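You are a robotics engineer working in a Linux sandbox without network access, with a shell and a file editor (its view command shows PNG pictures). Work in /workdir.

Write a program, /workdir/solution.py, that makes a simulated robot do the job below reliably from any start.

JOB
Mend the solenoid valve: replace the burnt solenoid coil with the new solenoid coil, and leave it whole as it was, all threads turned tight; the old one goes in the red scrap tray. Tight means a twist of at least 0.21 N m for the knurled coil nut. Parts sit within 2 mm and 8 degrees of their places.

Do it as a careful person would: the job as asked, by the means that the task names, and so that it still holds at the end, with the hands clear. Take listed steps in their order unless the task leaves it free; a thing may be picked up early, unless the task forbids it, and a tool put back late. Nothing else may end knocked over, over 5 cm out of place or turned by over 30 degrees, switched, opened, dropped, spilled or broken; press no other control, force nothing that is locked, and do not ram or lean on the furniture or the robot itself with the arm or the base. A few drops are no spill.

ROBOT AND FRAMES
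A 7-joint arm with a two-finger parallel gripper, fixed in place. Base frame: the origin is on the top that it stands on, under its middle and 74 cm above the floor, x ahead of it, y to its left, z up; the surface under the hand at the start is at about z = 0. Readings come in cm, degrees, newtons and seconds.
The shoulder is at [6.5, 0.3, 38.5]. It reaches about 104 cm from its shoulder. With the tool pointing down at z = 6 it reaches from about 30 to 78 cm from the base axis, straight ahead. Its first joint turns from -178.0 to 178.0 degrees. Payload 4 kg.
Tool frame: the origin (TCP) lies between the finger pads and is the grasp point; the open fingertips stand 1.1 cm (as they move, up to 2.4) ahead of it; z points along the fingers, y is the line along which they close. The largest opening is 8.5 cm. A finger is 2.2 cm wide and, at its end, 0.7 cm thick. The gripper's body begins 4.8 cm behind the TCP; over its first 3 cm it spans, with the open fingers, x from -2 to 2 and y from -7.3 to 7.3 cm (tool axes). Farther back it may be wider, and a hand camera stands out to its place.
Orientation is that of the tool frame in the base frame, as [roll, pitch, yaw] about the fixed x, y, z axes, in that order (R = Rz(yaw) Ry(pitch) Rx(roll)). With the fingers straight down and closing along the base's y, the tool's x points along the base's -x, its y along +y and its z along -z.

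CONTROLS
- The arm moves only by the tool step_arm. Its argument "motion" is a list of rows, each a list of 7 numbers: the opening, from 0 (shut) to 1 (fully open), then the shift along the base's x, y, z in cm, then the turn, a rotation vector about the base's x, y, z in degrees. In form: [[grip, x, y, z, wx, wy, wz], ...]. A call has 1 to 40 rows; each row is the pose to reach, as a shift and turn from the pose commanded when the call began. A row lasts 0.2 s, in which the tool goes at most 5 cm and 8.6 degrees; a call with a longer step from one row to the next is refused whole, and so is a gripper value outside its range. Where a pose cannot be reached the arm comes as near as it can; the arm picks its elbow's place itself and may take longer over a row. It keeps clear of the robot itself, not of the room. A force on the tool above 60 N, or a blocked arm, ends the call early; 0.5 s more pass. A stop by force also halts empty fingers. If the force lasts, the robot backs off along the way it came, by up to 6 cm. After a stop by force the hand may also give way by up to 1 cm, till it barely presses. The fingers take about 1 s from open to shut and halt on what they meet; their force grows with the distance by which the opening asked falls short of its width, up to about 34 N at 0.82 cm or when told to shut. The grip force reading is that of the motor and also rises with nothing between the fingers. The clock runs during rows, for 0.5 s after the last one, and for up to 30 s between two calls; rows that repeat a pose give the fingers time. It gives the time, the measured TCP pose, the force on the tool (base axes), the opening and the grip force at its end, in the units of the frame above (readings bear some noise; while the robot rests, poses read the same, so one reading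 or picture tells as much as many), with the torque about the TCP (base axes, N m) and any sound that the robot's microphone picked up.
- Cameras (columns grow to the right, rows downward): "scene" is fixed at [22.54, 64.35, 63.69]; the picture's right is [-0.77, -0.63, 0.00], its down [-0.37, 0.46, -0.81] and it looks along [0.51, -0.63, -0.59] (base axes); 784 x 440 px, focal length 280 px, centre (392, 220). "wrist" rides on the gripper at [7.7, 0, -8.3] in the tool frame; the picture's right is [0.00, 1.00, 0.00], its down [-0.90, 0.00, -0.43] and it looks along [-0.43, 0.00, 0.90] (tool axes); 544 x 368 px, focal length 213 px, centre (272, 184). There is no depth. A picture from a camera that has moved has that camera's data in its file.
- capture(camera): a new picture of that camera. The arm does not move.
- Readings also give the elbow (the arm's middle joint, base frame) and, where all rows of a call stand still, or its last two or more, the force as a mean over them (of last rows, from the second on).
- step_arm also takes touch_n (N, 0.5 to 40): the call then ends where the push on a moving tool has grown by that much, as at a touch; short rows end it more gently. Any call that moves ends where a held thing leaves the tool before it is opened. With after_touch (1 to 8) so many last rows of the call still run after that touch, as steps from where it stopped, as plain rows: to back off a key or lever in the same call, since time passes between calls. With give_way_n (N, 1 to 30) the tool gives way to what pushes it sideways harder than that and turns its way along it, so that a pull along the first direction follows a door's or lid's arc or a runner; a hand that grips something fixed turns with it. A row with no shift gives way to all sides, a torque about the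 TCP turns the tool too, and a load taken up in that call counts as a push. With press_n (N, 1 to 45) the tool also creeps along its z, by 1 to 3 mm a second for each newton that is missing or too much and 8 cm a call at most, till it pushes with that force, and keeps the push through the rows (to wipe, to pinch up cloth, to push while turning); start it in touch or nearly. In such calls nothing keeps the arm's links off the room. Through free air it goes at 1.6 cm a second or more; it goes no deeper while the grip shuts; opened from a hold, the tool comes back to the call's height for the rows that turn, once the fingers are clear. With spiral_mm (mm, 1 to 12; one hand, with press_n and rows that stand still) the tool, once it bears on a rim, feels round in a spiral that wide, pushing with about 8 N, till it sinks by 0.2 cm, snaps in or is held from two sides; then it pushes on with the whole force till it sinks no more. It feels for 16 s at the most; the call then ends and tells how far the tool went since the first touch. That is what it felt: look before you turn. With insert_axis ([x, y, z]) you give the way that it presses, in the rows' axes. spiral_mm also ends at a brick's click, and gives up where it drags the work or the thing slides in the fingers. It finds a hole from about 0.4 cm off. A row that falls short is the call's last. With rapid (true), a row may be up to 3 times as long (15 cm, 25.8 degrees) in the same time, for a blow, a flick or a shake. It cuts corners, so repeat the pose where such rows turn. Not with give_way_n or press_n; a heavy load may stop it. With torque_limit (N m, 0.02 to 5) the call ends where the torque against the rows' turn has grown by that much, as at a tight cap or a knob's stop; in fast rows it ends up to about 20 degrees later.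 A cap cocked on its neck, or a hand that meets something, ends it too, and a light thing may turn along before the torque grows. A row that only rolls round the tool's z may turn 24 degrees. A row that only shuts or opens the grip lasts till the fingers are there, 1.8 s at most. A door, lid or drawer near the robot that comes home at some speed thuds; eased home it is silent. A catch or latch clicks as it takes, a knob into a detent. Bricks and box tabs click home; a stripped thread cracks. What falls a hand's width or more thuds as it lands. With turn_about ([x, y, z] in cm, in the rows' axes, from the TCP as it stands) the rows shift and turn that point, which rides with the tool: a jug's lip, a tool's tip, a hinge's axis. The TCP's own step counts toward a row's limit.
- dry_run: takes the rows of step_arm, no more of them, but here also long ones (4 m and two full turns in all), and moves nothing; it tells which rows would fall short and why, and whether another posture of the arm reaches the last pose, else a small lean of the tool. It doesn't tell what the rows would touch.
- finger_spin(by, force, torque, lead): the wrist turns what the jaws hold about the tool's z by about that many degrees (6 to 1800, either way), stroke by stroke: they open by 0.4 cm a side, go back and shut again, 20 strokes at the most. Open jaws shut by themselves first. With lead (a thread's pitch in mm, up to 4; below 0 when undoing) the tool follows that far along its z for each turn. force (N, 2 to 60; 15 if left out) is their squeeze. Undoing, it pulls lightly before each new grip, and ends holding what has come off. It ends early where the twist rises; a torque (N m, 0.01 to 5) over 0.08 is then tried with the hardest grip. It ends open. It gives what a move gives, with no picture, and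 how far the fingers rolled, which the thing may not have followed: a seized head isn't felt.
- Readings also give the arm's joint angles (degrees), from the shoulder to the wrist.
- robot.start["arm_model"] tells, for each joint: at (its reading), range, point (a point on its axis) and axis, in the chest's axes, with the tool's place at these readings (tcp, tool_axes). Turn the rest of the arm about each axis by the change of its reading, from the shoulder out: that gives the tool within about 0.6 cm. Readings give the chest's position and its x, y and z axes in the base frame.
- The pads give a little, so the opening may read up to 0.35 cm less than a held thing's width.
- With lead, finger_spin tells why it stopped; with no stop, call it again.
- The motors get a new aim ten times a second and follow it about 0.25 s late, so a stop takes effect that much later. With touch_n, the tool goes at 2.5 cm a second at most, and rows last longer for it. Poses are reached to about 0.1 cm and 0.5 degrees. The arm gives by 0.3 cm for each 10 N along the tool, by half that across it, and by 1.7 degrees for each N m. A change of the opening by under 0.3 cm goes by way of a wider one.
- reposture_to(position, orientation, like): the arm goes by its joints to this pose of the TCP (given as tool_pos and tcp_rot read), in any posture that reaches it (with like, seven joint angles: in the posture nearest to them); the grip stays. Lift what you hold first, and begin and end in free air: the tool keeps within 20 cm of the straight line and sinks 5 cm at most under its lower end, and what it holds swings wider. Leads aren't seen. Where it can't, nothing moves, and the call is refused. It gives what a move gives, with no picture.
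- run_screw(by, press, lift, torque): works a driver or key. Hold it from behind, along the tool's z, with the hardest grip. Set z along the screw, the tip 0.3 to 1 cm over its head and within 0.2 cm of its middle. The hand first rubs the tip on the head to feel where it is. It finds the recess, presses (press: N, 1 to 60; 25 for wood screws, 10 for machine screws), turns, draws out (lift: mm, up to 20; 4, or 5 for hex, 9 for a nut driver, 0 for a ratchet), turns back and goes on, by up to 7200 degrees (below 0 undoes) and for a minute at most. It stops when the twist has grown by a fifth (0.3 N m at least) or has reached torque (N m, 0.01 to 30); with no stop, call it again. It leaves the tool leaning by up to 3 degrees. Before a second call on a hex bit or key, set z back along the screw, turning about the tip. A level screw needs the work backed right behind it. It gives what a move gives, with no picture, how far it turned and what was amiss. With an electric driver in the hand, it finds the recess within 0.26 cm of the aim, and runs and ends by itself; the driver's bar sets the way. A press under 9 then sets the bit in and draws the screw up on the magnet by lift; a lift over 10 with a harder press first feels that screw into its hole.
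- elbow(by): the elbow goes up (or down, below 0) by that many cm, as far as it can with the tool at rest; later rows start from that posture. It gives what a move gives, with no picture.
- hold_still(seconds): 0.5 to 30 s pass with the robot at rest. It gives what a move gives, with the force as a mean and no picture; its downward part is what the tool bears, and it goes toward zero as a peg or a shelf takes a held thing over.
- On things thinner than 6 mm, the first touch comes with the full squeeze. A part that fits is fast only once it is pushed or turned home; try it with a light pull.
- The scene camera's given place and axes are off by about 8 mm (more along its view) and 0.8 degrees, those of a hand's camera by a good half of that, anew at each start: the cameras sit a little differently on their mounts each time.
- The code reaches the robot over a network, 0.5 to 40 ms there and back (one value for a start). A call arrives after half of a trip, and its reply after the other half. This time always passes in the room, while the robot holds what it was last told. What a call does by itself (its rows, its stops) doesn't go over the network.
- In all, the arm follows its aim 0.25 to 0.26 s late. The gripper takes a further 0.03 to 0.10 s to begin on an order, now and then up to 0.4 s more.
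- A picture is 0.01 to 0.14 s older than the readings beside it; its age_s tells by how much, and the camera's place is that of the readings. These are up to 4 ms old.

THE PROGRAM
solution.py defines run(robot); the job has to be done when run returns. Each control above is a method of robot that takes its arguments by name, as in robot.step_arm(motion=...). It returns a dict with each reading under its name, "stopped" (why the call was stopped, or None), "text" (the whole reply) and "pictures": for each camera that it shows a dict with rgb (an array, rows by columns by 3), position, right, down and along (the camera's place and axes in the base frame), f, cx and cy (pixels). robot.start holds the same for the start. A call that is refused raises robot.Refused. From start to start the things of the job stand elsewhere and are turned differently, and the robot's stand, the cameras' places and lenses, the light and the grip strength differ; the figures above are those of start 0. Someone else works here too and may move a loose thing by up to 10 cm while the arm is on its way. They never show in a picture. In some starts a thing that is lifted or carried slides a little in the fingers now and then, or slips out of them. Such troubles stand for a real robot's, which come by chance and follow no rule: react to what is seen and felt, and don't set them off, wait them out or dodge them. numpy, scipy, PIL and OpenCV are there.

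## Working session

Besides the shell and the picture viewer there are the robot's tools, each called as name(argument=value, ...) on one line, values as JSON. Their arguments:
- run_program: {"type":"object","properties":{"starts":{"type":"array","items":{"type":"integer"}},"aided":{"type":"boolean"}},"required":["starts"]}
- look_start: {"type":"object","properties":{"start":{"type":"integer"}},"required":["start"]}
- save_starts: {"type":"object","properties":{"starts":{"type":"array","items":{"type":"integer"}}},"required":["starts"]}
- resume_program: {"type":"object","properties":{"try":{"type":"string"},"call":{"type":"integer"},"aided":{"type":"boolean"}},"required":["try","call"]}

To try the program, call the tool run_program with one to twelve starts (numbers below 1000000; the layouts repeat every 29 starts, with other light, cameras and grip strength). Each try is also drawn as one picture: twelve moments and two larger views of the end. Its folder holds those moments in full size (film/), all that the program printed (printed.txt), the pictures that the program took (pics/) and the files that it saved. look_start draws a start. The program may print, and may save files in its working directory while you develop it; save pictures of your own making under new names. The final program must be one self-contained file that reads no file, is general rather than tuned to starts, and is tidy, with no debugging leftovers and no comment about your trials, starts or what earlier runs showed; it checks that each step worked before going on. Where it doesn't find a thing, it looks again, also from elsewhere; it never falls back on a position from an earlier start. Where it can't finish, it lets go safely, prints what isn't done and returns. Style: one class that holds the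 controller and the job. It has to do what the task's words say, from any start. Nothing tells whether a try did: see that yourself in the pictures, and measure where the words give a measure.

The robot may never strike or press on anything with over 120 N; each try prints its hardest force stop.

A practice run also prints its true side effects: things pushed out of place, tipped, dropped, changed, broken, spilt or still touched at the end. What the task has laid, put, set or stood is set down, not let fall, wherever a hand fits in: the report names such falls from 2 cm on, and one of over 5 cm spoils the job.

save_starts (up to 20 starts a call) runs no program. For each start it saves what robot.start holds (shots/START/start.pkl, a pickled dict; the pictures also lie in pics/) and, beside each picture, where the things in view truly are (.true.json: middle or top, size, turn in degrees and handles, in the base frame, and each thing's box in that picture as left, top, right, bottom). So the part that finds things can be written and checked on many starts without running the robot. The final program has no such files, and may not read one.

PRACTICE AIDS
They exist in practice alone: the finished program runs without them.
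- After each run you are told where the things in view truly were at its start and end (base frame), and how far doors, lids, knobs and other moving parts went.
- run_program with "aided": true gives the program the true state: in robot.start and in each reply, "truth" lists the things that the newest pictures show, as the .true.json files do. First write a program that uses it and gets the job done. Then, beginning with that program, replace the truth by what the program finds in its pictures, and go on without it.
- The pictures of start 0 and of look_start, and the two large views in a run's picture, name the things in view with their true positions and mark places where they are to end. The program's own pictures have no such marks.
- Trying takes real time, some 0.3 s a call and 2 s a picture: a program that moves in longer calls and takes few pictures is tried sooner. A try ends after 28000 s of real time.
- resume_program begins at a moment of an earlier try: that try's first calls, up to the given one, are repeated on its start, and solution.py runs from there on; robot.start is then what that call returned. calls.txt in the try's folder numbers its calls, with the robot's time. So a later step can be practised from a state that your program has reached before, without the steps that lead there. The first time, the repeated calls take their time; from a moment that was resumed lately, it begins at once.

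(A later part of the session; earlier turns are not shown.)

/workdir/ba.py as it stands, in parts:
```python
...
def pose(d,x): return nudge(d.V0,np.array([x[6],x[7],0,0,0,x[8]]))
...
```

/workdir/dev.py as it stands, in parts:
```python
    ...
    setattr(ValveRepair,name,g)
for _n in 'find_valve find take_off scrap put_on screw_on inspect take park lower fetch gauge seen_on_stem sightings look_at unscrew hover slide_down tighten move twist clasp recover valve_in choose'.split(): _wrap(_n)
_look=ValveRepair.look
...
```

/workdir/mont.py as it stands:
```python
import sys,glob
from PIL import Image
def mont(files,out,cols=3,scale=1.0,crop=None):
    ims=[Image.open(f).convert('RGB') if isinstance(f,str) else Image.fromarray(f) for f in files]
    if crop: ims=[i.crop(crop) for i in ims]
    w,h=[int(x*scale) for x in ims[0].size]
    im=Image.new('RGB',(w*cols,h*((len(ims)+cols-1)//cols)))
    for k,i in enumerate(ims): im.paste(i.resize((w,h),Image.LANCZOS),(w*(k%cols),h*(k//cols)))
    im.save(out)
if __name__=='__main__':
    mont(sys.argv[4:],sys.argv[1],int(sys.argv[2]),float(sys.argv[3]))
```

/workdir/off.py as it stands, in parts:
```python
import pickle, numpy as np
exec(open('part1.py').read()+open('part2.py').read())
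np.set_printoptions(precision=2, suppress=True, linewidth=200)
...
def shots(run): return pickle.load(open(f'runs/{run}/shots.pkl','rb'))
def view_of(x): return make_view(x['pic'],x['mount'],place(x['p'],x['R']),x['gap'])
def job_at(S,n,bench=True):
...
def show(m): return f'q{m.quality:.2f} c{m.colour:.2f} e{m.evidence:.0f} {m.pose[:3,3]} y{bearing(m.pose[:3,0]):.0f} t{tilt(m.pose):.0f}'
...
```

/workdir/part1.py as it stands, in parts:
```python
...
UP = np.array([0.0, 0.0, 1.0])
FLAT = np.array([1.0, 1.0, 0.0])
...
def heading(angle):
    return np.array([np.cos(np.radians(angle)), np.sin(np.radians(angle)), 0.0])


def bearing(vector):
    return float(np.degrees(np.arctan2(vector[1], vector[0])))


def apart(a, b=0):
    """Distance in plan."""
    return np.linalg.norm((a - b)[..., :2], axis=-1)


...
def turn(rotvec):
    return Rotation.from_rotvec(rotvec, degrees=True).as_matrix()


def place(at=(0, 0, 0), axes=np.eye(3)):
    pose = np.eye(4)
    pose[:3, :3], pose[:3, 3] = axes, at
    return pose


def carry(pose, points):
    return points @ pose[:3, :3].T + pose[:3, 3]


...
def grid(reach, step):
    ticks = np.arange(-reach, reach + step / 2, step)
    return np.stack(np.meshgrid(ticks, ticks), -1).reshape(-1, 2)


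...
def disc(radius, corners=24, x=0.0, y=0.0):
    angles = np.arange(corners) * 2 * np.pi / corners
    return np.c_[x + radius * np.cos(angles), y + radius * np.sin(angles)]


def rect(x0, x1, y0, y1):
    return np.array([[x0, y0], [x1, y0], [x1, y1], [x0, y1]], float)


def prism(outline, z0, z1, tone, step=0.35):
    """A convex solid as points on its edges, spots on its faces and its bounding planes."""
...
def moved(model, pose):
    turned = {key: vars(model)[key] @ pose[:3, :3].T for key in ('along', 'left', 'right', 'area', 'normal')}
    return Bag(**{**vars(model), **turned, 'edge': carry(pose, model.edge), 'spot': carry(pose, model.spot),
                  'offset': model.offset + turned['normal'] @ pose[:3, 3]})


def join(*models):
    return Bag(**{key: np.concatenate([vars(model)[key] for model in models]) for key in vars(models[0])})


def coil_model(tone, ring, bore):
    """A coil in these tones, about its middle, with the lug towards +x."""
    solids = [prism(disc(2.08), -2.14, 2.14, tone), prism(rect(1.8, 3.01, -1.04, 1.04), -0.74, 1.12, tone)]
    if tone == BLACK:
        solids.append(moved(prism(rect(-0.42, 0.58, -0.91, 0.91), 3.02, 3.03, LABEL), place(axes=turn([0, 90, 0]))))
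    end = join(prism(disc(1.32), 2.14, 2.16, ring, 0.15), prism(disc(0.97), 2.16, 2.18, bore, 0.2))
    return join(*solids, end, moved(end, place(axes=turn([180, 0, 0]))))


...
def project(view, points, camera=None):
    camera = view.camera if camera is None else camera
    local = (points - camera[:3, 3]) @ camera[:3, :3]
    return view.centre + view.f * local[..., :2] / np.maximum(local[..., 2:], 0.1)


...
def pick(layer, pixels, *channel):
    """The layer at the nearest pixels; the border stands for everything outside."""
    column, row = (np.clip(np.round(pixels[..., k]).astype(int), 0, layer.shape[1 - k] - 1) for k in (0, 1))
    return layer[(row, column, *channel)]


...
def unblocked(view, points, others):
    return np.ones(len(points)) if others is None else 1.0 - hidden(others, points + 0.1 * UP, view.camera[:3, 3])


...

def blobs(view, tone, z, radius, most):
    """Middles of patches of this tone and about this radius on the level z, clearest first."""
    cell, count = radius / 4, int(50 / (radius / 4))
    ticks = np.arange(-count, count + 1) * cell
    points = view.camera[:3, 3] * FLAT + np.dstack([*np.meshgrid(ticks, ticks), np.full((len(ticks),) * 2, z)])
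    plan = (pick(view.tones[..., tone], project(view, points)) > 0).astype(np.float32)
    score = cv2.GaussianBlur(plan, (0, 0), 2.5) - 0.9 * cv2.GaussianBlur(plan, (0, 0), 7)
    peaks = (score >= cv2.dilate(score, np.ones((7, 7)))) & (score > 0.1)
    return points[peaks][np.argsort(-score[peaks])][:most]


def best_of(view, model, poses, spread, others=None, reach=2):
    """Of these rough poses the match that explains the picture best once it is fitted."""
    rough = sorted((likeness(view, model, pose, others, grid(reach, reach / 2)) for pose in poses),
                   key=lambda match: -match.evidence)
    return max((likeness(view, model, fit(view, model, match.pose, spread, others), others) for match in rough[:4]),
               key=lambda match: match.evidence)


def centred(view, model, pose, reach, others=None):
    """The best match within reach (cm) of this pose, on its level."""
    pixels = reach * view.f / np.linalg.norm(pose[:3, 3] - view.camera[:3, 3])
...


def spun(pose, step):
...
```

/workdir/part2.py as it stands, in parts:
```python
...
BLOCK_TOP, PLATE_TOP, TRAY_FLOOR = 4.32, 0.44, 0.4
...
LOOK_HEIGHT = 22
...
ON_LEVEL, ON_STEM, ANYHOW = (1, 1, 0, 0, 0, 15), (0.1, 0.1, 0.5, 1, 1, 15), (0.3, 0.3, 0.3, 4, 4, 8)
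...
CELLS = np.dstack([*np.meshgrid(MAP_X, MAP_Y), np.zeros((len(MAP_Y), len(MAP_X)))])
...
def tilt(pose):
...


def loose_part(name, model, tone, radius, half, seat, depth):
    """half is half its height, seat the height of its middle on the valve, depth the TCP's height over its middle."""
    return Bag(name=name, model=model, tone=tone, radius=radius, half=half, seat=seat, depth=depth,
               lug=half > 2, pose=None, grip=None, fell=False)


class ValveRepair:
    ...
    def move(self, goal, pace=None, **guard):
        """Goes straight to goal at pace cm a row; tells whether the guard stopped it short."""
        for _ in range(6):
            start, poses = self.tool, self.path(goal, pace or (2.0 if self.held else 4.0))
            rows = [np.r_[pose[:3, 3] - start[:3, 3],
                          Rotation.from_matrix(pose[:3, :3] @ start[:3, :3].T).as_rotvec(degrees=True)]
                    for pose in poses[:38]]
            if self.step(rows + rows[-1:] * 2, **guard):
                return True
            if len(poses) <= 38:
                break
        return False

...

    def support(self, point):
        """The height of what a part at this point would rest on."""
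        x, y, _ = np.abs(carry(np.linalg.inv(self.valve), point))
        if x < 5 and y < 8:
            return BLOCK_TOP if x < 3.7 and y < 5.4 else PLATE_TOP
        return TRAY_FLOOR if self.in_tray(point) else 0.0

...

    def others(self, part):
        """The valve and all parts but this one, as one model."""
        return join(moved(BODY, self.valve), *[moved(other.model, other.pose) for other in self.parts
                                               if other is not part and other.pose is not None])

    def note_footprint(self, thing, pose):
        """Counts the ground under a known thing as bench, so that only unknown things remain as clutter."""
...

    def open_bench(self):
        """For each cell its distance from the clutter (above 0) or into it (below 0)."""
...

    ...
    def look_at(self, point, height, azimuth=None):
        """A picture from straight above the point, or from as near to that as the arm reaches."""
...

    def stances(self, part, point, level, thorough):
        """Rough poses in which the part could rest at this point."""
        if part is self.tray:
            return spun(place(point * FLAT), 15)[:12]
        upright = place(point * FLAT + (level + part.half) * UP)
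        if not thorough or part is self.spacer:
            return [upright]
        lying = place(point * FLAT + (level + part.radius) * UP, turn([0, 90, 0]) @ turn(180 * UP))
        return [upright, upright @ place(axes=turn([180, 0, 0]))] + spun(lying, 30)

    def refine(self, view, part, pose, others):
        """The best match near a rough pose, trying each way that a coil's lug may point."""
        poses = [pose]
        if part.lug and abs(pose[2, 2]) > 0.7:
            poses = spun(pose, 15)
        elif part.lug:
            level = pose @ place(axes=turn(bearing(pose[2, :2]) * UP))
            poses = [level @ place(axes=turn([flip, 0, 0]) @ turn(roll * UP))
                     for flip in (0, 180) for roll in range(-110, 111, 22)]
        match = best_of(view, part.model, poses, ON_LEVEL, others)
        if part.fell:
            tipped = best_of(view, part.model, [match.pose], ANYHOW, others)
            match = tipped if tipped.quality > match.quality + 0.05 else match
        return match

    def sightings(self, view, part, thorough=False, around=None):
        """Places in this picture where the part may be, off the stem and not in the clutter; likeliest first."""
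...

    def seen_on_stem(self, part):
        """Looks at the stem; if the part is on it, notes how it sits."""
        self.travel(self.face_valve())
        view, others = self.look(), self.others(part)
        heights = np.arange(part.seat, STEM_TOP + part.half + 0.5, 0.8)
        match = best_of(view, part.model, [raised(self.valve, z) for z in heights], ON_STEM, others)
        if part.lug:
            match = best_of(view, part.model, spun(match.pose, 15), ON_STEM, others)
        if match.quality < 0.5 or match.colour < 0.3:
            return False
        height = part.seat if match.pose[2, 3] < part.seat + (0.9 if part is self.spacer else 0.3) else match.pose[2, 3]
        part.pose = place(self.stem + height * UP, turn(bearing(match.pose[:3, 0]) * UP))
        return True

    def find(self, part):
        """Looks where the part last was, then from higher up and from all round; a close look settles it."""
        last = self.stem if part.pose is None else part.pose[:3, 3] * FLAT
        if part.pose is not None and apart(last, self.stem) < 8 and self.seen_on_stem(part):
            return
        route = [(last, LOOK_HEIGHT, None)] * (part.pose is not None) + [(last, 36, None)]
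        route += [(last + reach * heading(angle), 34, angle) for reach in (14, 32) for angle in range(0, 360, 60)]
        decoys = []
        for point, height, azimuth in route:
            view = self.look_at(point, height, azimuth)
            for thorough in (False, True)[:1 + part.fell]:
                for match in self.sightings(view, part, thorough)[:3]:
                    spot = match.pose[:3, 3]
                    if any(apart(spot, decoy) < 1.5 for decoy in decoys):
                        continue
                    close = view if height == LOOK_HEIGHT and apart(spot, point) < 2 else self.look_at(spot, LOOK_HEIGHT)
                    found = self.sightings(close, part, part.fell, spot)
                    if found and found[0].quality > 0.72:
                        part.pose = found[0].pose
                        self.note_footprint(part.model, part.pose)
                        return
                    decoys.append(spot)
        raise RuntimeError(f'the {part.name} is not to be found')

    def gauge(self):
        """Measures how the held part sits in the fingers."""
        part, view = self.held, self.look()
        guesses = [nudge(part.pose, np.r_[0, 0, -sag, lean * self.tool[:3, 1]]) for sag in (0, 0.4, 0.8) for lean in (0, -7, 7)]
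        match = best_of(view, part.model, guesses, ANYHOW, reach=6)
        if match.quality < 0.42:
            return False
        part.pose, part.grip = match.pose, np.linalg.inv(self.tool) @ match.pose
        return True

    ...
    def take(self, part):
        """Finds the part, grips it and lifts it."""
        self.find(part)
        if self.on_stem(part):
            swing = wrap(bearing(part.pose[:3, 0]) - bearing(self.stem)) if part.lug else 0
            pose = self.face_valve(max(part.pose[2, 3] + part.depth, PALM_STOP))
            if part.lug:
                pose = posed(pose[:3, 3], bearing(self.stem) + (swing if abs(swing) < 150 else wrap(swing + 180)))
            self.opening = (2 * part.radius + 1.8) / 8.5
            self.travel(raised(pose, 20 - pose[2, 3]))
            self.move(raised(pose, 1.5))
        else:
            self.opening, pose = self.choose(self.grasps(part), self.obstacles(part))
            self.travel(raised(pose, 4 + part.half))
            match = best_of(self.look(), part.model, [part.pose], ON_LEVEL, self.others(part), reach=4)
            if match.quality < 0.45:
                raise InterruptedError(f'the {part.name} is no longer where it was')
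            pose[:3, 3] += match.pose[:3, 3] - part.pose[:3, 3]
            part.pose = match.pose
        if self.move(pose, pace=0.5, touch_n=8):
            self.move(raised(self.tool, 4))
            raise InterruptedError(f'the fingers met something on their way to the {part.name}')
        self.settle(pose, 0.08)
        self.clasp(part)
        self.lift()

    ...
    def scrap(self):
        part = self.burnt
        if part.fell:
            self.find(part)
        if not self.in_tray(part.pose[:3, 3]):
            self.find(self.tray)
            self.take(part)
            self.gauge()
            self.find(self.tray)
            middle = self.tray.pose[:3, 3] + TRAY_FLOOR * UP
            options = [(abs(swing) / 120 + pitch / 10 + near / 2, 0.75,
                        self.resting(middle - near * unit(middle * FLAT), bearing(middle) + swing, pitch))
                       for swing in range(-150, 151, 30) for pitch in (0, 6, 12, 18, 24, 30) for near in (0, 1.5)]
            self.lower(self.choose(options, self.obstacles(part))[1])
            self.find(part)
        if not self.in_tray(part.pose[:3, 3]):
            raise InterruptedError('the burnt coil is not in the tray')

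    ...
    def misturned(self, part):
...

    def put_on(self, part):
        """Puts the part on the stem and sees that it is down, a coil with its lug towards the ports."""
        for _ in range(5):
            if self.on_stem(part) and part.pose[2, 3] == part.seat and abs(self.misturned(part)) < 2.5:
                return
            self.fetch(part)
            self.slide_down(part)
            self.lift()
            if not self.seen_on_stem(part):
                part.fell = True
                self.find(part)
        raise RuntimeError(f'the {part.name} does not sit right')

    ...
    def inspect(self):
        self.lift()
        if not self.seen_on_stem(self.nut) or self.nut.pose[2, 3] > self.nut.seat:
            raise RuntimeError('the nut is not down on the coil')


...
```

View /workdir/v/a.png

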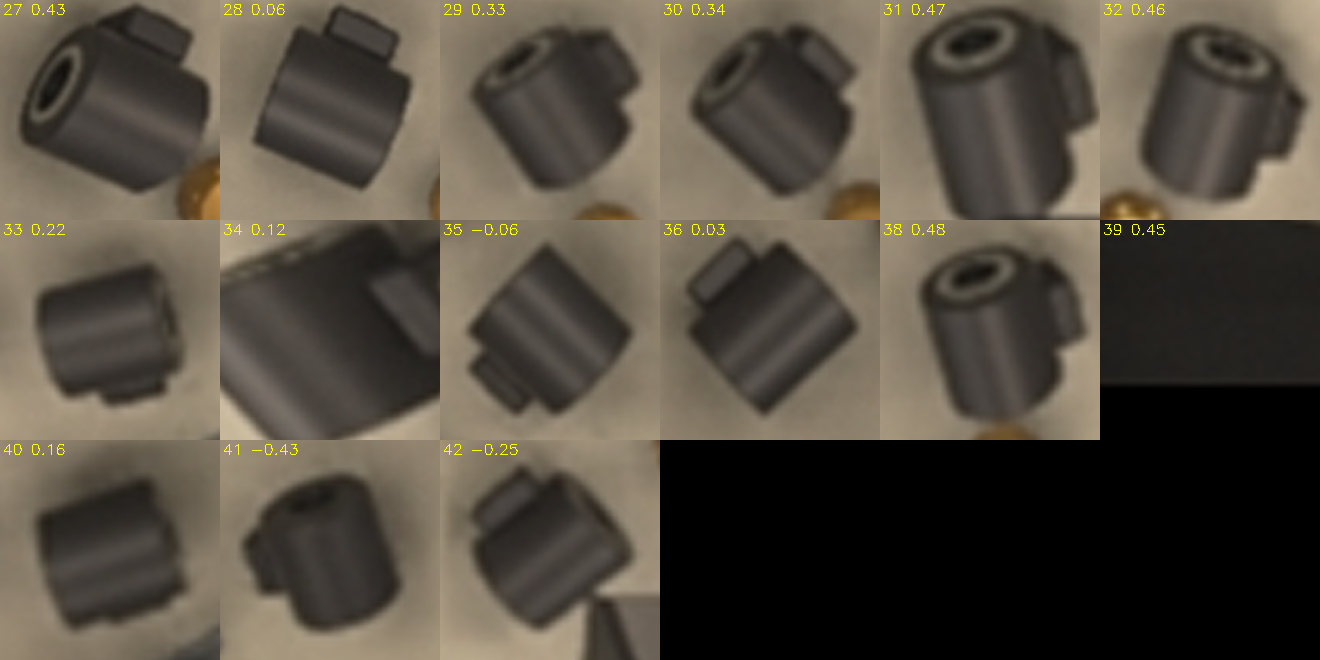

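```bash
cd /workdir && python3 - <<'E'
s=open('part1.py').read()
s=s.replace("prism(rect(1.8, 3.01, -1.04, 1.04), -0.74, 1.12, tone)]","prism(rect(1.8, 3.01, -1.04, 1.04), -1.12, 1.12, tone),\n              prism(disc(1.32), 2.14, 2.16, ring, 0.15), prism(disc(0.97), 2.16, 2.18, bore, 0.2)]")
s=s.replace('''    end = join(prism(disc(1.32), 2.14, 2.16, ring, 0.15), prism(disc(0.97), 2.16, 2.18, bore, 0.2))
    return join(*solids, end, moved(end, place(axes=turn([180, 0, 0]))))''','''    return join(*solids)''')
s=s.replace('''def blobs(view, tone, z, radius, most):''','''def blobs(view, tone, z, radius, most, allowed=lambda points: True):''')
s=s.replace("plan = (pick(view.tones[..., tone], project(view, points)) > 0).astype(np.float32)","plan = ((pick(view.tones[..., tone], project(view, points)) > 0) & allowed(points)).astype(np.float32)")
open('part1.py','w').write(s)

s=open('part2.py').read()
a=s.index("    def support(self, point):"); b=s.index("    def others(self, part):")
s=s[:a]+'''    def support(self, points):
        """The height of what a part at these points would rest on."""
        return np.select([within(self.valve, points, 3.7, 5.4), within(self.valve, points, 5, 8), self.in_tray(points)],
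                         [BLOCK_TOP, PLATE_TOP, TRAY_FLOOR])

    def in_tray(self, points):
        return self.tray.pose is not None and within(self.tray.pose, points, 5.4, 6.4)

'''+s[b:]
s=s.replace('''def loose_part(''','''def lying(pose):
    return 25 < tilt(pose) < 155


def within(pose, points, *half_sides):
    """Which points lie, in plan, inside a rectangle about this pose."""
    return (np.abs(carry(np.linalg.inv(pose), points))[..., :2] < half_sides).all(-1)


def loose_part(''')
a=s.index("    def stances(self"); b=s.index("    def seen_on_stem(self")
s=s[:a]+'''    def stances(self, part, point, thorough):
        """Rough poses in which the part could rest at this point."""
        if part is self.tray:
            return spun(place(point * FLAT), 15)[:12]
        foot = point * FLAT + self.support(point) * UP
        poses = [place(foot + part.half * UP)]
        if thorough and part is not self.spacer:
            poses.append(poses[0] @ place(axes=turn([180, 0, 0])))
            for roll in (-110, 110) if part.lug else (0,):
                poses += spun(place(foot + part.radius * UP, turn([0, -90, 0]) @ turn(roll * UP)), 30)
        return poses

    def refine(self, view, part, pose, others):
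        """The best match near a rough pose, trying each way that a coil's lug may point."""
        poses = spun(pose, 15) if part.lug else [pose]
        if lying(pose):
            poses = [place(pose[:3, 3], turn((bearing(pose[:3, 2]) + swing) * UP) @ turn([0, 90, 0]) @ turn(roll * UP))
                     for swing in (-15, 0, 15, 165, 180, 195) for roll in (range(70, 291, 44) if part.lug else (0,))]
        match = best_of(view, part.model, poses, ON_LEVEL, others)
        if part.fell:
            tipped = best_of(view, part.model, [match.pose], ANYHOW, others)
            match = tipped if tipped.quality > match.quality + 0.05 else match
        return match

    def sightings(self, view, part, thorough=False, around=None):
        """Places in this picture where the part may be, off the stem and not in the clutter; likeliest first."""
        others, depth, points = self.others(part), self.open_bench(), [] if around is None else [around]
        for level in (0, BLOCK_TOP) if thorough else (0,):
            points += list(blobs(view, part.tone, level + max(part.half, 1), part.radius * (1.15 if part.lug else 1), 20,
                                 lambda cells: abs(self.support(cells) - level) < 1))
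            if thorough and part is self.spacer:
                points += list(carry(self.valve, np.c_[grid(8, 2), np.full(81, level)]))
        rough = [max((centred(view, part.model, pose, 0.6 * part.radius) for pose in self.stances(part, point, thorough)),
                     key=lambda match: match.evidence)
                 for point in points if (around is None or apart(point, around) < 2 + part.radius)
                 and pick(depth, point - CELLS[0, 0]) > -1 - part.radius and unblocked(view, point[None], others)]
        rough.sort(key=lambda match: -match.quality)
        matches = [self.refine(view, part, match.pose, others) for match in rough[:4]]
        return sorted((match for match in matches if match.quality > 0.45 and match.colour > 0.1),
                      key=lambda match: -match.quality)

'''+s[b:]
a=s.index("    def find(self, part):"); b=s.index("    def gauge(self):")
s=s[:a]+'''    def close_look(self, part, pose, view=None):
        """The best match near this pose from close by; a lying part is seen from its end, which tells top from bottom."""
        spot, axis = pose[:3, 3], pose[:3, 2] * FLAT
        if lying(pose):
            view = self.look_at(min(spot - 13 * axis, spot + 13 * axis, key=lambda end: abs(apart(end) - 55)
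                                    - min(apart(end, self.stem), 12) * 2), LOOK_HEIGHT)
        found = self.sightings(view or self.look_at(spot, LOOK_HEIGHT), part, part.fell, spot)
        if found and lying(found[0].pose) and not lying(pose):
            return self.close_look(part, found[0].pose)
        return found[0] if found else Bag(quality=0, pose=pose)

    def search(self, part):
        """Close matches for the part: where it last was, then in views from higher up and from all round."""
        last = self.stem if part.pose is None else part.pose[:3, 3]
        route = [(last, LOOK_HEIGHT, None)] * part.fell + [(last, 36, None)]
        route += [(last + reach * heading(angle), 34, angle) for reach in (14, 32) for angle in range(0, 360, 60)]
        if part.pose is not None and not part.fell:
            yield self.close_look(part, part.pose)
        tried = []
        for point, height, azimuth in route:
            for match in self.sightings(self.look_at(point, height, azimuth), part, part.fell)[:3]:
                if all(apart(match.pose[:3, 3], spot) > 1.5 for spot in tried):
                    tried.append(match.pose[:3, 3])
                    yield self.close_look(part, match.pose)

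    def find(self, part):
        """Notes where the part is now. If no clear match turns up, a fair one will do for a part that fell."""
        if part.pose is not None and apart(part.pose[:3, 3], self.stem) < 8 and self.seen_on_stem(part):
            return
        best = Bag(quality=0)
        for match in self.search(part):
            best = max(best, match, key=lambda match: match.quality)
            if best.quality > 0.72:
                break
        if best.quality < (0.55 if part.fell else 0.72):
            raise RuntimeError(f'the {part.name} is not to be found')
        part.pose = best.pose
        self.note_footprint(part.model, part.pose)

'''+s[b:]
s=s.replace("def close_look(self, part, pose, view=None):","def close_look(self, part, pose):")
s=s.replace('''        if lying(pose):
            view = self.look_at(min(spot - 13 * axis, spot + 13 * axis, key=lambda end: abs(apart(end) - 55)
                                    - min(apart(end, self.stem), 12) * 2), LOOK_HEIGHT)
        found = self.sightings(view or self.look_at(spot, LOOK_HEIGHT), part, part.fell, spot)
''','''        ends = [spot + side * 13 * lying(pose) * axis for side in (-1, 1)]
        end = min(ends, key=lambda end: abs(apart(end) - 55) - 2 * min(apart(end, self.stem), 12))
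        found = self.sightings(self.look_at(end, LOOK_HEIGHT), part, part.fell, spot)
''')
s=s.replace('''        """Finds the part, grips it and lifts it."""
        self.find(part)
''','''        """Grips the part, which has just been found, and lifts it."""
''')
s=s.replace('''        for _ in range(6):
            self.take(part)
            if self.gauge()''','''        for _ in range(6):
            self.find(part)
            self.take(part)
            if self.gauge()''')
s=s.replace('''        if part.fell:
            self.find(part)
        if not self.in_tray(part.pose[:3, 3]):
            self.find(self.tray)
            self.take(part)
''','''        self.find(self.tray)
        self.find(part)
        if not self.in_tray(part.pose[:3, 3]):
            self.take(part)
''')
s=s.replace("part.pose[2, 3] == part.seat and abs(self.misturned(part)) < 2.5","part.pose[2, 3] < part.seat + 0.1 and abs(self.misturned(part)) < 3.5")
s=s.replace("self.nut.pose[2, 3] > self.nut.seat:","self.nut.pose[2, 3] > self.nut.seat + 0.1:")
open('part2.py','w').write(s)
s=open('dev.py').read()
s=s.replace("sightings look_at","sightings close_look look_at")
open('dev.py','w').write(s)
E
cat > t10.py <<'E'
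from off import *
import time
S=shots('019_start9'); job,v=job_at(S,28); part=job.new; part.fell=True
for n in (27,28,29,31,35,38,41):
    t=time.time(); ms=job.sightings(view_of(S[n]),part,True); print(n,[show(m)+str(m.pose[:3,2]) for m in ms],round(time.time()-t,1))
S=shots('019_start5'); job,v=job_at(S,24); part=job.new
print([show(m) for m in job.sightings(v,part)])
E
OMP_NUM_THREADS=1 python3 t10.py; cat part1.py part2.py dev.py > solution.py
```

```text
27 ['q0.79 c0.92 e98 [14.55 57.84  2.3 ] y-8 t174[-0.1   0.04 -0.99]'] 2.1
28 ['q0.62 c0.77 e69 [15.55 57.45  2.1 ] y165 t90[0.26 0.96 0.  ]'] 1.8
29 ['q0.78 c0.93 e93 [14.57 57.78  2.26] y-9 t177[-0.04  0.03 -1.  ]', 'q0.47 c0.22 e51 [26.13 58.52  2.54] y-175 t104[ 0.01  0.97 -0.25]'] 1.9
31 [] 2.4
35 ['q0.70 c0.69 e111 [14.65 57.62  2.1 ] y75 t90[-0.97  0.26  0.  ]'] 2.7
38 ['q0.78 c0.86 e104 [14.69 57.74  2.14] y-5 t180[-0. -0. -1.]'] 2.0
41 ['q0.81 c0.77 e119 [14.66 58.07  2.46] y-101 t101[-0.95  0.26 -0.19]'] 1.8
[]
```

run_program(starts=[12,13,14,15,16,17,18,19,20,21,22,5], aided=true)

```text
start 12: the program ran to its end; ended at 567 s after 306 calls; force stops 0; side effects: none; picture: runs/020_start12/film.png
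truly, at the start (base frame, cm): solenoid coil middle [42.3, 30.5, 2.2], turned -25.0 degrees; coil spacer middle [34.0, 38.0, 10.3], turned 90.0 degrees; solenoid coil middle [34.5, 38.0, 12.8], turned 90.0 degrees; knurled coil nut middle [34.0, 38.0, 15.8], turned 90.0 degrees; burnt solenoid coil middle [34.5, 38.0, 7.7], turned 90.0 degrees; red scrap tray top [31.0, 65.0, 0.4], turned 90.0 degrees
truly, at the end (base frame, cm): solenoid coil middle [34.5, 38.0, 7.7], turned 90.0 degrees; solenoid coil middle [34.5, 38.0, 12.8], turned 90.0 degrees; knurled coil nut middle [34.0, 38.0, 15.8], turned -45.0 degrees; burnt solenoid coil middle [31.3, 65.6, 2.6], turned 155.0 degrees; red scrap tray top [31.0, 65.0, 0.4], turned 90.0 degrees; leaflet middle [4.8, 44.3, 13.3], turned 100.0 degrees; scrap tray middle [31.0, 65.0, 1.5], turned 90.0 degrees
real 589 troubles []

start 13: the program ran to its end; ended at 343 s after 193 calls; force stops 0; side effects: none; picture: runs/020_start13/film.png
truly, at the start (base frame, cm): solenoid coil middle [28.6, 41.2, 2.2], turned 108.0 degrees; coil spacer middle [29.0, 53.0, 10.3], turned 90.0 degrees; solenoid coil middle [29.5, 53.0, 12.8], turned 90.0 degrees; knurled coil nut middle [29.0, 53.0, 15.8], turned 90.0 degrees; burnt solenoid coil middle [29.5, 53.0, 7.7], turned 90.0 degrees; red scrap tray top [26.0, 80.0, 0.4], turned 90.0 degrees; leaflet middle [2.9, 48.7, 13.3], turned 78.0 degrees
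truly, at the end (base frame, cm): solenoid coil middle [29.5, 53.0, 7.7], turned 90.0 degrees; coil spacer middle [31.5, 40.7, 0.5], turned 93.0 degrees; solenoid coil middle [40.6, 40.0, 2.2], turned 90.0 degrees; knurled coil nut middle [42.1, 52.0, 0.9], turned -44.0 degrees; burnt solenoid coil middle [26.1, 79.8, 2.6], turned 160.0 degrees; leaflet middle [2.9, 48.7, 13.3], turned 78.0 degrees
ose)
          ~~~~~~~~~~~~~~~^^^^^^^^^^^^^^^^^
  File "solution.py", line 1088, in g
    res=f(self,*a,**k); r=_d(res) if res is not None else ''; return res
                          ~~^^^^^
  File "solution.py", line 1076, in _d
    if isinstance(x,Bag) and hasattr(x,'quality'): return f'q{x.quality:.2f}/c{x.colour:.2f}@{_d(x.pose)}'
                                                                               ^^^^^^^^
AttributeError: 'types.SimpleNamespace' object has no attribute 'colour'

real 370 troubles ["the spacer is no longer where it was') ", "ypes.SimpleNamespace' object has no attrib"]

start 14: the program ran to its end; ended at 49 s after 30 calls; force stops 0; side effects: none; picture: runs/020_start14/film.png
truly, at the start (base frame, cm): solenoid coil middle [34.7, 40.4, 2.2], turned -69.0 degrees; coil spacer middle [19.0, 53.0, 10.3], turned 90.0 degrees; solenoid coil middle [19.5, 53.0, 12.8], turned 90.0 degrees; knurled coil nut middle [19.0, 53.0, 15.8], turned 90.0 degrees; burnt solenoid coil middle [19.5, 53.0, 7.7], turned 90.0 degrees; red scrap tray top [16.0, 80.0, 0.4], turned 90.0 degrees; leaflet middle [-8.7, 45.7, 13.3], turned 84.0 degrees
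truly, at the end (base frame, cm): solenoid coil middle [34.7, 40.4, 2.2], turned -69.0 degrees; solenoid coil middle [19.5, 53.0, 12.8], turned 90.0 degrees; knurled coil nut middle [19.0, 53.0, 15.8], turned 90.0 degrees; burnt solenoid coil middle [19.5, 53.0, 7.7], turned 90.0 degrees; red scrap tray top [16.0, 80.0, 0.4], turned 90.0 degrees; leaflet middle [-8.7, 45.7, 13.3], turned 84.0 degrees; scrap tray middle [16.0, 80.0, 1.5], turned 90.0 degrees
ose)
          ~~~~~~~~~~~~~~~^^^^^^^^^^^^^^^^^
  File "solution.py", line 1088, in g
    res=f(self,*a,**k); r=_d(res) if res is not None else ''; return res
                          ~~^^^^^
  File "solution.py", line 1076, in _d
    if isinstance(x,Bag) and hasattr(x,'quality'): return f'q{x.quality:.2f}/c{x.colour:.2f}@{_d(x.pose)}'
                                                                               ^^^^^^^^
AttributeError: 'types.SimpleNamespace' object has no attribute 'colour'

real 65 troubles ["ypes.SimpleNamespace' object has no attrib"]

start 15: the program ran to its end; ended at 600 s after 341 calls; force stops 0; side effects: none; picture: runs/020_start15/film.png
truly, at the start (base frame, cm): solenoid coil middle [36.8, 34.9, 2.2], turned 21.0 degrees; coil spacer middle [29.0, 53.0, 10.3], turned 90.0 degrees; solenoid coil middle [29.5, 53.0, 12.8], turned 90.0 degrees; knurled coil nut middle [29.0, 53.0, 15.8], turned 90.0 degrees; burnt solenoid coil middle [29.5, 53.0, 7.7], turned 90.0 degrees; red scrap tray top [26.0, 80.0, 0.4], turned 90.0 degrees; leaflet middle [3.6, 52.1, 13.3], turned 103.0 degrees
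truly, at the end (base frame, cm): solenoid coil middle [29.5, 53.0, 7.7], turned 90.0 degrees; solenoid coil middle [29.4, 53.0, 12.8], turned 90.0 degrees; knurled coil nut middle [29.0, 53.0, 15.8], turned 174.0 degrees; burnt solenoid coil middle [26.2, 80.2, 2.6], turned 161.0 degrees; red scrap tray top [26.0, 80.0, 0.4], turned 90.0 degrees; leaflet middle [3.6, 52.1, 13.3], turned 103.0 degrees; scrap tray middle [26.0, 80.0, 1.5], turned 90.0 degrees
real 669 troubles ["the spacer slipped out of the fingers') ", "the fingers missed the spacer') "]

start 16: the program ran to its end; ended at 617 s after 344 calls; force stops 0; side effects: none; picture: runs/020_start16/film.png
truly, at the start (base frame, cm): solenoid coil middle [37.6, 31.7, 2.2], turned 90.0 degrees; coil spacer middle [43.0, 21.0, 10.3], turned 0.0 degrees; solenoid coil middle [43.0, 20.5, 12.8], turned 0.0 degrees; knurled coil nut middle [43.0, 21.0, 15.8], turned 0.0 degrees; burnt solenoid coil middle [43.0, 20.5, 7.7], turned 0.0 degrees; red scrap tray top [70.0, 24.0, 0.4], turned 0.0 degrees; leaflet middle [50.1, 47.8, 13.3], turned -8.0 degrees
truly, at the end (base frame, cm): solenoid coil middle [43.0, 20.5, 7.7], turned 0.0 degrees; coil spacer middle [43.0, 21.0, 10.2], turned 0.0 degrees; solenoid coil middle [43.0, 20.5, 12.8], turned 0.0 degrees; knurled coil nut middle [43.0, 21.0, 15.8], turned 76.0 degrees; burnt solenoid coil middle [70.5, 23.8, 2.6], turned 48.0 degrees; red scrap tray top [70.0, 24.0, 0.4], turned 0.0 degrees; leaflet middle [50.1, 47.8, 13.3], turned -8.0 degrees; scrap tray middle [70.0, 24.0, 1.5], turned 0.0 degrees
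real 684 troubles ["the new coil slipped out of the fingers') "]

start 17: the program ran to its end; ended at 647 s after 379 calls; force stops 0; side effects: none; picture: runs/020_start17/film.png
truly, at the start (base frame, cm): solenoid coil middle [32.8, 34.8, 2.2], turned -104.0 degrees; coil spacer middle [29.0, 53.0, 10.3], turned 90.0 degrees; solenoid coil middle [29.5, 53.0, 12.8], turned 90.0 degrees; knurled coil nut middle [29.0, 53.0, 15.8], turned 90.0 degrees; burnt solenoid coil middle [29.5, 53.0, 7.7], turned 90.0 degrees; red scrap tray top [26.0, 80.0, 0.4], turned 90.0 degrees
truly, at the end (base frame, cm): solenoid coil middle [29.5, 53.0, 7.7], turned 90.0 degrees; coil spacer middle [29.1, 53.0, 10.2], turned 90.0 degrees; solenoid coil middle [29.5, 53.0, 12.8], turned 90.0 degrees; knurled coil nut middle [29.0, 53.0, 15.8], turned -149.0 degrees; burnt solenoid coil middle [26.0, 79.9, 2.6], turned 162.0 degrees; red scrap tray top [26.0, 80.0, 0.4], turned 90.0 degrees; leaflet middle [0.0, 52.0, 13.3], turned 92.0 degrees; scrap tray middle [26.0, 80.0, 1.5], turned 90.0 degrees
Stopped: the nut does not come tight. Not done: screw the nut tight; check the valve.
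real 687 troubles ["the coil nut slipped out of the fingers') ", "nut does not come tight') "]

start 18: the program ran to its end; ended at 531 s after 285 calls; force stops 0; side effects: none; picture: runs/020_start18/film.png
truly, at the start (base frame, cm): solenoid coil middle [37.1, 26.3, 2.2], turned 142.0 degrees; solenoid coil middle [29.5, 43.0, 12.8], turned 90.0 degrees; knurled coil nut middle [29.0, 43.0, 15.8], turned 90.0 degrees; burnt solenoid coil middle [29.5, 43.0, 7.7], turned 90.0 degrees; red scrap tray top [26.0, 70.0, 0.4], turned 90.0 degrees; leaflet middle [-2.8, 44.1, 13.3], turned 90.0 degrees
truly, at the end (base frame, cm): solenoid coil middle [29.5, 43.0, 7.7], turned 90.0 degrees; solenoid coil middle [29.5, 43.0, 12.8], turned 90.0 degrees; knurled coil nut middle [29.0, 43.0, 15.8], turned 170.0 degrees; burnt solenoid coil middle [26.1, 70.4, 2.6], turned 160.0 degrees; red scrap tray top [26.0, 70.0, 0.4], turned 90.0 degrees; leaflet middle [-2.8, 44.1, 13.3], turned 90.0 degrees; scrap tray middle [26.0, 70.0, 1.5], turned 90.0 degrees
real 581 troubles []

start 19: the program ran to its end; ended at 648 s after 367 calls; force stops 0; side effects: none; picture: runs/020_start19/film.png
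truly, at the start (base frame, cm): solenoid coil middle [30.7, 32.1, 2.2], turned -112.0 degrees; coil spacer middle [29.0, 53.0, 10.3], turned 90.0 degrees; solenoid coil middle [29.5, 53.0, 12.8], turned 90.0 degrees; knurled coil nut middle [29.0, 53.0, 15.8], turned 90.0 degrees; burnt solenoid coil middle [29.5, 53.0, 7.7], turned 90.0 degrees; red scrap tray top [26.0, 80.0, 0.4], turned 90.0 degrees
truly, at the end (base frame, cm): solenoid coil middle [29.4, 53.0, 7.7], turned 90.0 degrees; solenoid coil middle [29.4, 53.0, 12.8], turned 90.0 degrees; knurled coil nut middle [29.0, 53.0, 15.8], turned 173.0 degrees; burnt solenoid coil middle [25.7, 79.3, 2.6], turned 163.0 degrees; red scrap tray top [26.0, 80.0, 0.4], turned 90.0 degrees; scrap tray middle [26.0, 80.0, 1.5], turned 90.0 degrees; leaflet middle [-5.0, 50.7, 13.3], turned 72.0 degrees
real 693 troubles []

start 20: the program ran to its end; ended at 583 s after 317 calls; force stops 0; side effects: none; picture: runs/020_start20/film.png
truly, at the start (base frame, cm): solenoid coil middle [21.9, 81.9, 2.2], turned 173.0 degrees; coil spacer middle [26.0, 52.0, 10.3], turned -90.0 degrees; solenoid coil middle [25.5, 52.0, 12.8], turned -90.0 degrees; knurled coil nut middle [26.0, 52.0, 15.8], turned -90.0 degrees; burnt solenoid coil middle [25.5, 52.0, 7.7], turned -90.0 degrees; red scrap tray top [29.0, 25.0, 0.4], turned -90.0 degrees
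truly, at the end (base frame, cm): solenoid coil middle [25.5, 52.0, 7.7], turned -91.0 degrees; solenoid coil middle [25.5, 52.0, 12.8], turned -91.0 degrees; knurled coil nut middle [26.0, 52.0, 15.8], turned -5.0 degrees; burnt solenoid coil middle [29.4, 25.4, 2.6], turned 131.0 degrees; red scrap tray top [29.0, 25.0, 0.4], turned -90.0 degrees; leaflet middle [56.2, 62.7, 13.3], turned -99.0 degrees; scrap tray middle [29.0, 25.0, 1.5], turned -90.0 degrees
real 639 troubles []

start 21: the program ran to its end; ended at 589 s after 311 calls; force stops 0; side effects: none; picture: runs/020_start21/film.png
truly, at the start (base frame, cm): solenoid coil middle [41.0, 36.8, 2.2], turned -20.0 degrees; coil spacer middle [34.0, 48.0, 10.3], turned 90.0 degrees; solenoid coil middle [34.5, 48.0, 12.8], turned 90.0 degrees; knurled coil nut middle [34.0, 48.0, 15.8], turned 90.0 degrees; burnt solenoid coil middle [34.5, 48.0, 7.7], turned 90.0 degrees; red scrap tray top [31.0, 75.0, 0.4], turned 90.0 degrees; leaflet middle [1.3, 48.6, 13.3], turned 95.0 degrees
truly, at the end (base frame, cm): solenoid coil middle [34.5, 48.0, 7.7], turned 90.0 degrees; coil spacer middle [34.0, 48.0, 10.2], turned 89.0 degrees; solenoid coil middle [34.5, 48.0, 12.8], turned 89.0 degrees; knurled coil nut middle [34.0, 48.0, 15.8], turned 175.0 degrees; burnt solenoid coil middle [30.9, 75.0, 2.6], turned 157.0 degrees; red scrap tray top [31.0, 75.0, 0.4], turned 90.0 degrees; leaflet middle [1.3, 48.6, 13.3], turned 95.0 degrees; scrap tray middle [31.0, 75.0, 1.5], turned 90.0 degrees
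real 655 troubles []

start 22: the program ran to its end; ended at 600 s after 333 calls; force stops 0; side effects: none; picture: runs/020_start22/film.png
truly, at the start (base frame, cm): solenoid coil middle [47.8, 21.9, 2.2], turned -32.0 degrees; coil spacer middle [34.0, 48.0, 10.3], turned 90.0 degrees; solenoid coil middle [34.5, 48.0, 12.8], turned 90.0 degrees; knurled coil nut middle [34.0, 48.0, 15.8], turned 90.0 degrees; burnt solenoid coil middle [34.5, 48.0, 7.7], turned 90.0 degrees; red scrap tray top [31.0, 75.0, 0.4], turned 90.0 degrees; leaflet middle [0.9, 46.5, 13.3], turned 99.0 degrees
truly, at the end (base frame, cm): solenoid coil middle [34.5, 48.0, 7.7], turned 90.0 degrees; coil spacer middle [34.1, 48.0, 10.2], turned 84.0 degrees; solenoid coil middle [34.5, 48.0, 12.8], turned 90.0 degrees; knurled coil nut middle [34.0, 48.0, 15.8], turned 167.0 degrees; burnt solenoid coil middle [31.1, 75.0, 2.6], turned 160.0 degrees; red scrap tray top [31.0, 75.0, 0.4], turned 90.0 degrees; leaflet middle [0.9, 46.5, 13.3], turned 99.0 degrees; scrap tray middle [31.0, 75.0, 1.5], turned 90.0 degrees
real 627 troubles ["the sound coil slipped out of the fingers'", "the coil nut slipped out of the fingers') "]

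start 5: the program ran to its end; ended at 600 s after 312 calls; force stops 0; side effects: none; picture: runs/020_start5/film.png
truly, at the start (base frame, cm): solenoid coil middle [55.3, 17.7, 2.2], turned 156.0 degrees; coil spacer middle [48.0, 26.0, 10.3], turned 0.0 degrees; solenoid coil middle [48.0, 25.5, 12.8], turned 0.0 degrees; knurled coil nut middle [48.0, 26.0, 15.8], turned 0.0 degrees; burnt solenoid coil middle [48.0, 25.5, 7.7], turned 0.0 degrees; red scrap tray top [75.0, 29.0, 0.4], turned 0.0 degrees
truly, at the end (base frame, cm): solenoid coil middle [48.0, 25.5, 7.7], turned -4.0 degrees; coil spacer middle [48.0, 26.0, 10.2], turned -1.0 degrees; solenoid coil middle [48.0, 25.5, 12.8], turned -1.0 degrees; knurled coil nut middle [48.0, 26.0, 15.8], turned 78.0 degrees; burnt solenoid coil middle [75.6, 29.3, 2.6], turned 112.0 degrees; red scrap tray top [75.0, 29.0, 0.4], turned 0.0 degrees; scrap tray middle [75.0, 29.0, 1.5], turned 0.0 degrees; leaflet middle [51.8, 59.7, 13.3], turned -17.0 degrees
real 643 troubles ["the coil nut slipped out of the fingers') "]
```

```bash
cd /workdir && for s in 12 17; do awk '/screw_on/{f=1} f' runs/020_start$s/log.txt | grep -v -e 'twist(2[0-9][0-9]' -e clasp | cut -c1-125 | tail -n +14| head -36; done; tail -n 32 runs/020_start14/log.txt | head -12 | cut -c1-170; grep -A22 'put_on(spacer' runs/020_start13/log.txt | cut -c1-170
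```

```text
 408.4    #39
 408.4  hover(coil nut) ->  
 408.4   move() -> False [48.01 40.01 21.26]y0t180 F[-0.4, 0.9, -0.1] T-0.02 g2.98 31.9 q[47, 46, 6, 73, -5, 61, -40]
 417.9   gauge() -> True [33.99 38.26 17.94]y142t1 grip [-0.02  0.01  1.9 ]y17t179 gap 2.98
 417.9    #40
 421.4  move() -> True [33.99 38.05 18.8 ]y158t180 F[0.4, 0.0, -0.2] T-0.01 g2.98 31.8 q[32, 42, -35, 98, 30, 50, 78]
 423.4  twist(-220) -> False [34.01 37.98 18.59]y-62t180 F[0.8, -0.6, -1.5] T0.02 g2.98 31.6 q[69, 38, 24, 100, -20, 46, -97]
 435.9  twist(-220) -> False [34.01 37.98 18.44]y-62t180 F[0.1, -3.8, -0.1] T0.04 g2.95 32.0 q[70, 38, 25, 100, -21, 46, -97]
 449.6  twist(-220) -> False [34.02 37.95 18.41]y-62t180 F[-0.2, -4.3, 0.3] T0.0 g2.95 32.3 q[70, 38, 25, 100, -21, 46, -97]
 462.1  twist(-220) -> False [34.02 38.   18.32]y-62t180 F[0.3, 0.4, 0.5] T0.06 g2.99 31.7 q[69, 39, 24, 100, -21, 46, -97]
 474.8  twist(-220) -> False [34.03 37.93 18.24]y-62t179 F[3.1, -3.0, 0.0] T0.03 g2.98 31.7 q[70, 38, 24, 100, -21, 45, -98]
 487.3  twist(-220) -> False [34.03 37.95 18.14]y-62t180 F[-0.2, -3.4, 0.5] T0.02 g2.91 31.6 q[69, 39, 25, 100, -22, 46, -96]
 498.7  twist(-220) -> False [34.02 37.94 18.08]y-62t180 F[0.3, -3.2, 3.7] T0.03 g3.01 31.5 q[70, 39, 25, 100, -22, 46, -96]
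 510.6  twist(-220) -> False [34.03 37.94 18.08]y-62t180 F[1.0, -2.5, -0.6] T-0.01 g2.94 31.5 q[68, 38, 22, 100, -19, 45, -98
 523.2  twist(-220) -> False [34.02 37.93 17.98]y-62t180 F[1.3, -3.8, -0.2] T0.0 g2.92 32.1 q[68, 39, 23, 100, -20, 45, -98]
 534.8  twist(-220) -> False [34.01 37.94 17.94]y-62t180 F[2.5, -3.0, 0.5] T0.03 g3.01 31.8 q[69, 39, 23, 100, -20, 45, -98]
 546.2  twist(-220) -> True [34.08 38.07 17.96]y37t180 F[1.5, -0.3, -0.9] T-0.21 g2.9 32.0 q[50, 38, -5, 99, 5, 43, -20]
 548.8  tighten() -> True [34.07 38.05 17.94]y30t180 F[0.6, -0.1, -0.5] T0.01 g4.44 0.0 q[51, 38, -3, 99, 3, 43, -26]
 560.5 inspect() ->  
 560.5  move() -> False [33.98 38.12 19.8 ]y30t180 F[0.4, -0.4, 0.0] T-0.03 g4.05 0.0 q[51, 36, -3, 98, 3, 46, -26]
 561.8  seen_on_stem(coil nut) -> True [33.96 38.07 15.85]y-4t0
 561.8   move() -> False [34.01 38.05 22.01]y30t180 F[0.7, -0.6, 0.2] T-0.02 g4.05 0.0 q[51, 34, -4, 97, 3, 49, -26]
 564.6   #41
 564.6 recover() ->  
 413.2    #39
 413.2  hover(coil nut) -> !!InterruptedError('the coil nut slipped out of the fingers') 
 413.2   move() -> False [42.32 51.97 21.33]y-0t180 F[0.6, -0.1, -0.8] T0.03 g2.93 34.9 q[61, 54, 15, 57, -13, 70, -48]
 421.4 recover() ->  
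 423.1 screw_on() -> !!RuntimeError('the nut does not come tight') 
 423.1  fetch(coil nut) ->  
 423.1   find(coil nut) ->  [37.85 51.8   0.85]y-2t0
 423.1    seen_on_stem(coil nut) -> False [36.62 52.46 19.41]y72t1
 423.1     move() -> False [36.63 52.47 25.  ]y72t180 F[-0.2, 0.3, -0.6] T-0.01 g5.08 0.0 q[59, 48, -2, 63, 2, 69, 11]
 428.4     #40
 428.4    look_at([36.62 52.46 19.41],22,None) -> view [31.24 52.41 22.03]y0t180 F[0.7, 1.2, -0.4] T0.03 g5.08 0.1 q[71, 46, 
 429.7     #41
 429.7    sightings(view,coil nut,True) -> (q0.97/c0.93@[37.89 51.78  0.85]y-17t0) 
 429.7    close_look(coil nut,[37.89 51.78  0.85]y-17t0) -> q0.98/c0.95@[37.85 51.8   0.85]y-2t0 
 429.7     look_at([37.89 51.78  0.85],22) -> view [32.35 51.82 21.98]y0t180 F[-0.6, 0.4, 0.0] T0.01 g5.08 0.1 q[70, 46, 13, 
 431.2      #42
 431.2     sightings(view,coil nut,True,[37.89 51.78  0.85]) -> (q0.98/c0.95@[37.85 51.8   0.85]y-2t0,q0.97/c0.92@[37.85 51.7
 431.2   take(coil nut) ->  [37.91 51.81  5.83]y-0t0
 431.2    choose() -> (0.61,[37.85 51.8   2.65]y-0t180) 
 434.7    #43
 434.7    move() -> False [38.02 51.75  2.75]y-0t180 F[0.0, 0.1, -0.8] T-0.02 g5.21 0.0 q[64, 66, 12, 69, -16, 46, -48]
 442.6    move() -> False [37.87 51.81  7.68]y-1t180 F[-0.1, -0.3, -0.9] T-0.01 g3.02 35.0 q[65, 61, 13, 70, -14, 51, -50]
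 444.6   gauge() -> True [37.88 51.81  5.76]y-1t1 grip [-0.    0.    1.93]y1t179 gap 3.02
 444.6    #44
 444.6  hover(coil nut) ->  
 444.6   move() -> False [37.87 51.85 21.42]y-1t180 F[-0.7, -0.1, -0.5] T-0.04 g3.02 35.1 q[65, 50, 15, 65, -12, 66, -52]
 454.6   gauge() -> True [29.1  53.02 17.78]y170t1 grip [-0.13  0.03  1.95]y1t179 gap 3.02
 454.6    #45
 458.1  move() -> True [28.98 52.98 18.54]y171t180 F[0.3, -0.1, 0.4] T-0.01 g3.02 34.7 q[53, 52, -27, 74, 24, 60, 89]
 460.3  twist(-220) -> False [29.02 52.98 18.48]y-49t180 F[0.7, -2.6, -1.6] T0.03 g3.02 34.8 q[82, 50, 30, 75, -25, 61, -98]
 473.3  twist(-220) -> False [28.97 53.04 18.4 ]y-49t180 F[-3.1, 2.4, 1.8] T0.0 g2.86 34.5 q[81, 50, 29, 76, -26, 60, -97]
 485.1  twist(-220) -> False [28.98 53.04 18.34]y-49t180 F[-1.7, 1.9, 0.7] T0.04 g2.94 35.1 q[82, 50, 30, 76, -26, 60, -97]
 498.0  twist(-220) -> False [29.02 52.99 18.33]y-49t180 F[-1.5, -2.1, 3.0] T0.04 g2.94 34.5 q[82, 50, 29, 76, -26, 60, -97]
 510.3  twist(-220) -> False [28.98 53.03 18.26]y-49t180 F[-0.8, 1.4, 0.4] T0.01 g2.9 34.8 q[81, 50, 28, 76, -25, 60, -98]
 524.4  twist(-220) -> False [28.96 53.06 18.3 ]y-49t180 F[-1.6, 1.4, 2.7] T-0.04 g3.0 34.6 q[81, 50, 28, 76, -25, 60, -98]
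 537.3  twist(-220) -> False [29.   52.98 18.17]y-49t180 F[-1.7, -2.3, -0.8] T0.01 g2.94 34.6 q[81, 50, 29, 76, -25, 60, -98]
  49.2     #12
  49.2    sightings(view,coil nut,False,[18.98 53.01 15.85]) -> () 
Traceback (most recent call last):
  File "solution.py", line 1109, in run
    try: globals().get('_main',ValveRepair.run)(job)
         ~~~~~~~~~~~~~~~~~~~~~~~~~~~~~~~~~~~~~~^^^^^
  File "solution.py", line 453, in run
    self.persist(*steps[0][1:])
    ~~~~~~~~~~~~^^^^^^^^^^^^^^^
  File "solution.py", line 462, in persist
    return step(*arguments)
  File "solution.py", line 1088, in g
 332.0 put_on(spacer) -> !!InterruptedError('the spacer is no longer where it was') 
Traceback (most recent call last):
  File "solution.py", line 1109, in run
    try: globals().get('_main',ValveRepair.run)(job)
         ~~~~~~~~~~~~~~~~~~~~~~~~~~~~~~~~~~~~~~^^^^^
  File "solution.py", line 453, in run
    self.persist(*steps[0][1:])
    ~~~~~~~~~~~~^^^^^^^^^^^^^^^
  File "solution.py", line 462, in persist
    return step(*arguments)
  File "solution.py", line 1088, in g
    res=f(self,*a,**k); r=_d(res) if res is not None else ''; return res
  File "solution.py", line 1020, in put_on
    self.fetch(part)
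    ~~~~~~~~~~^^^^^^
  File "solution.py", line 1088, in g
```

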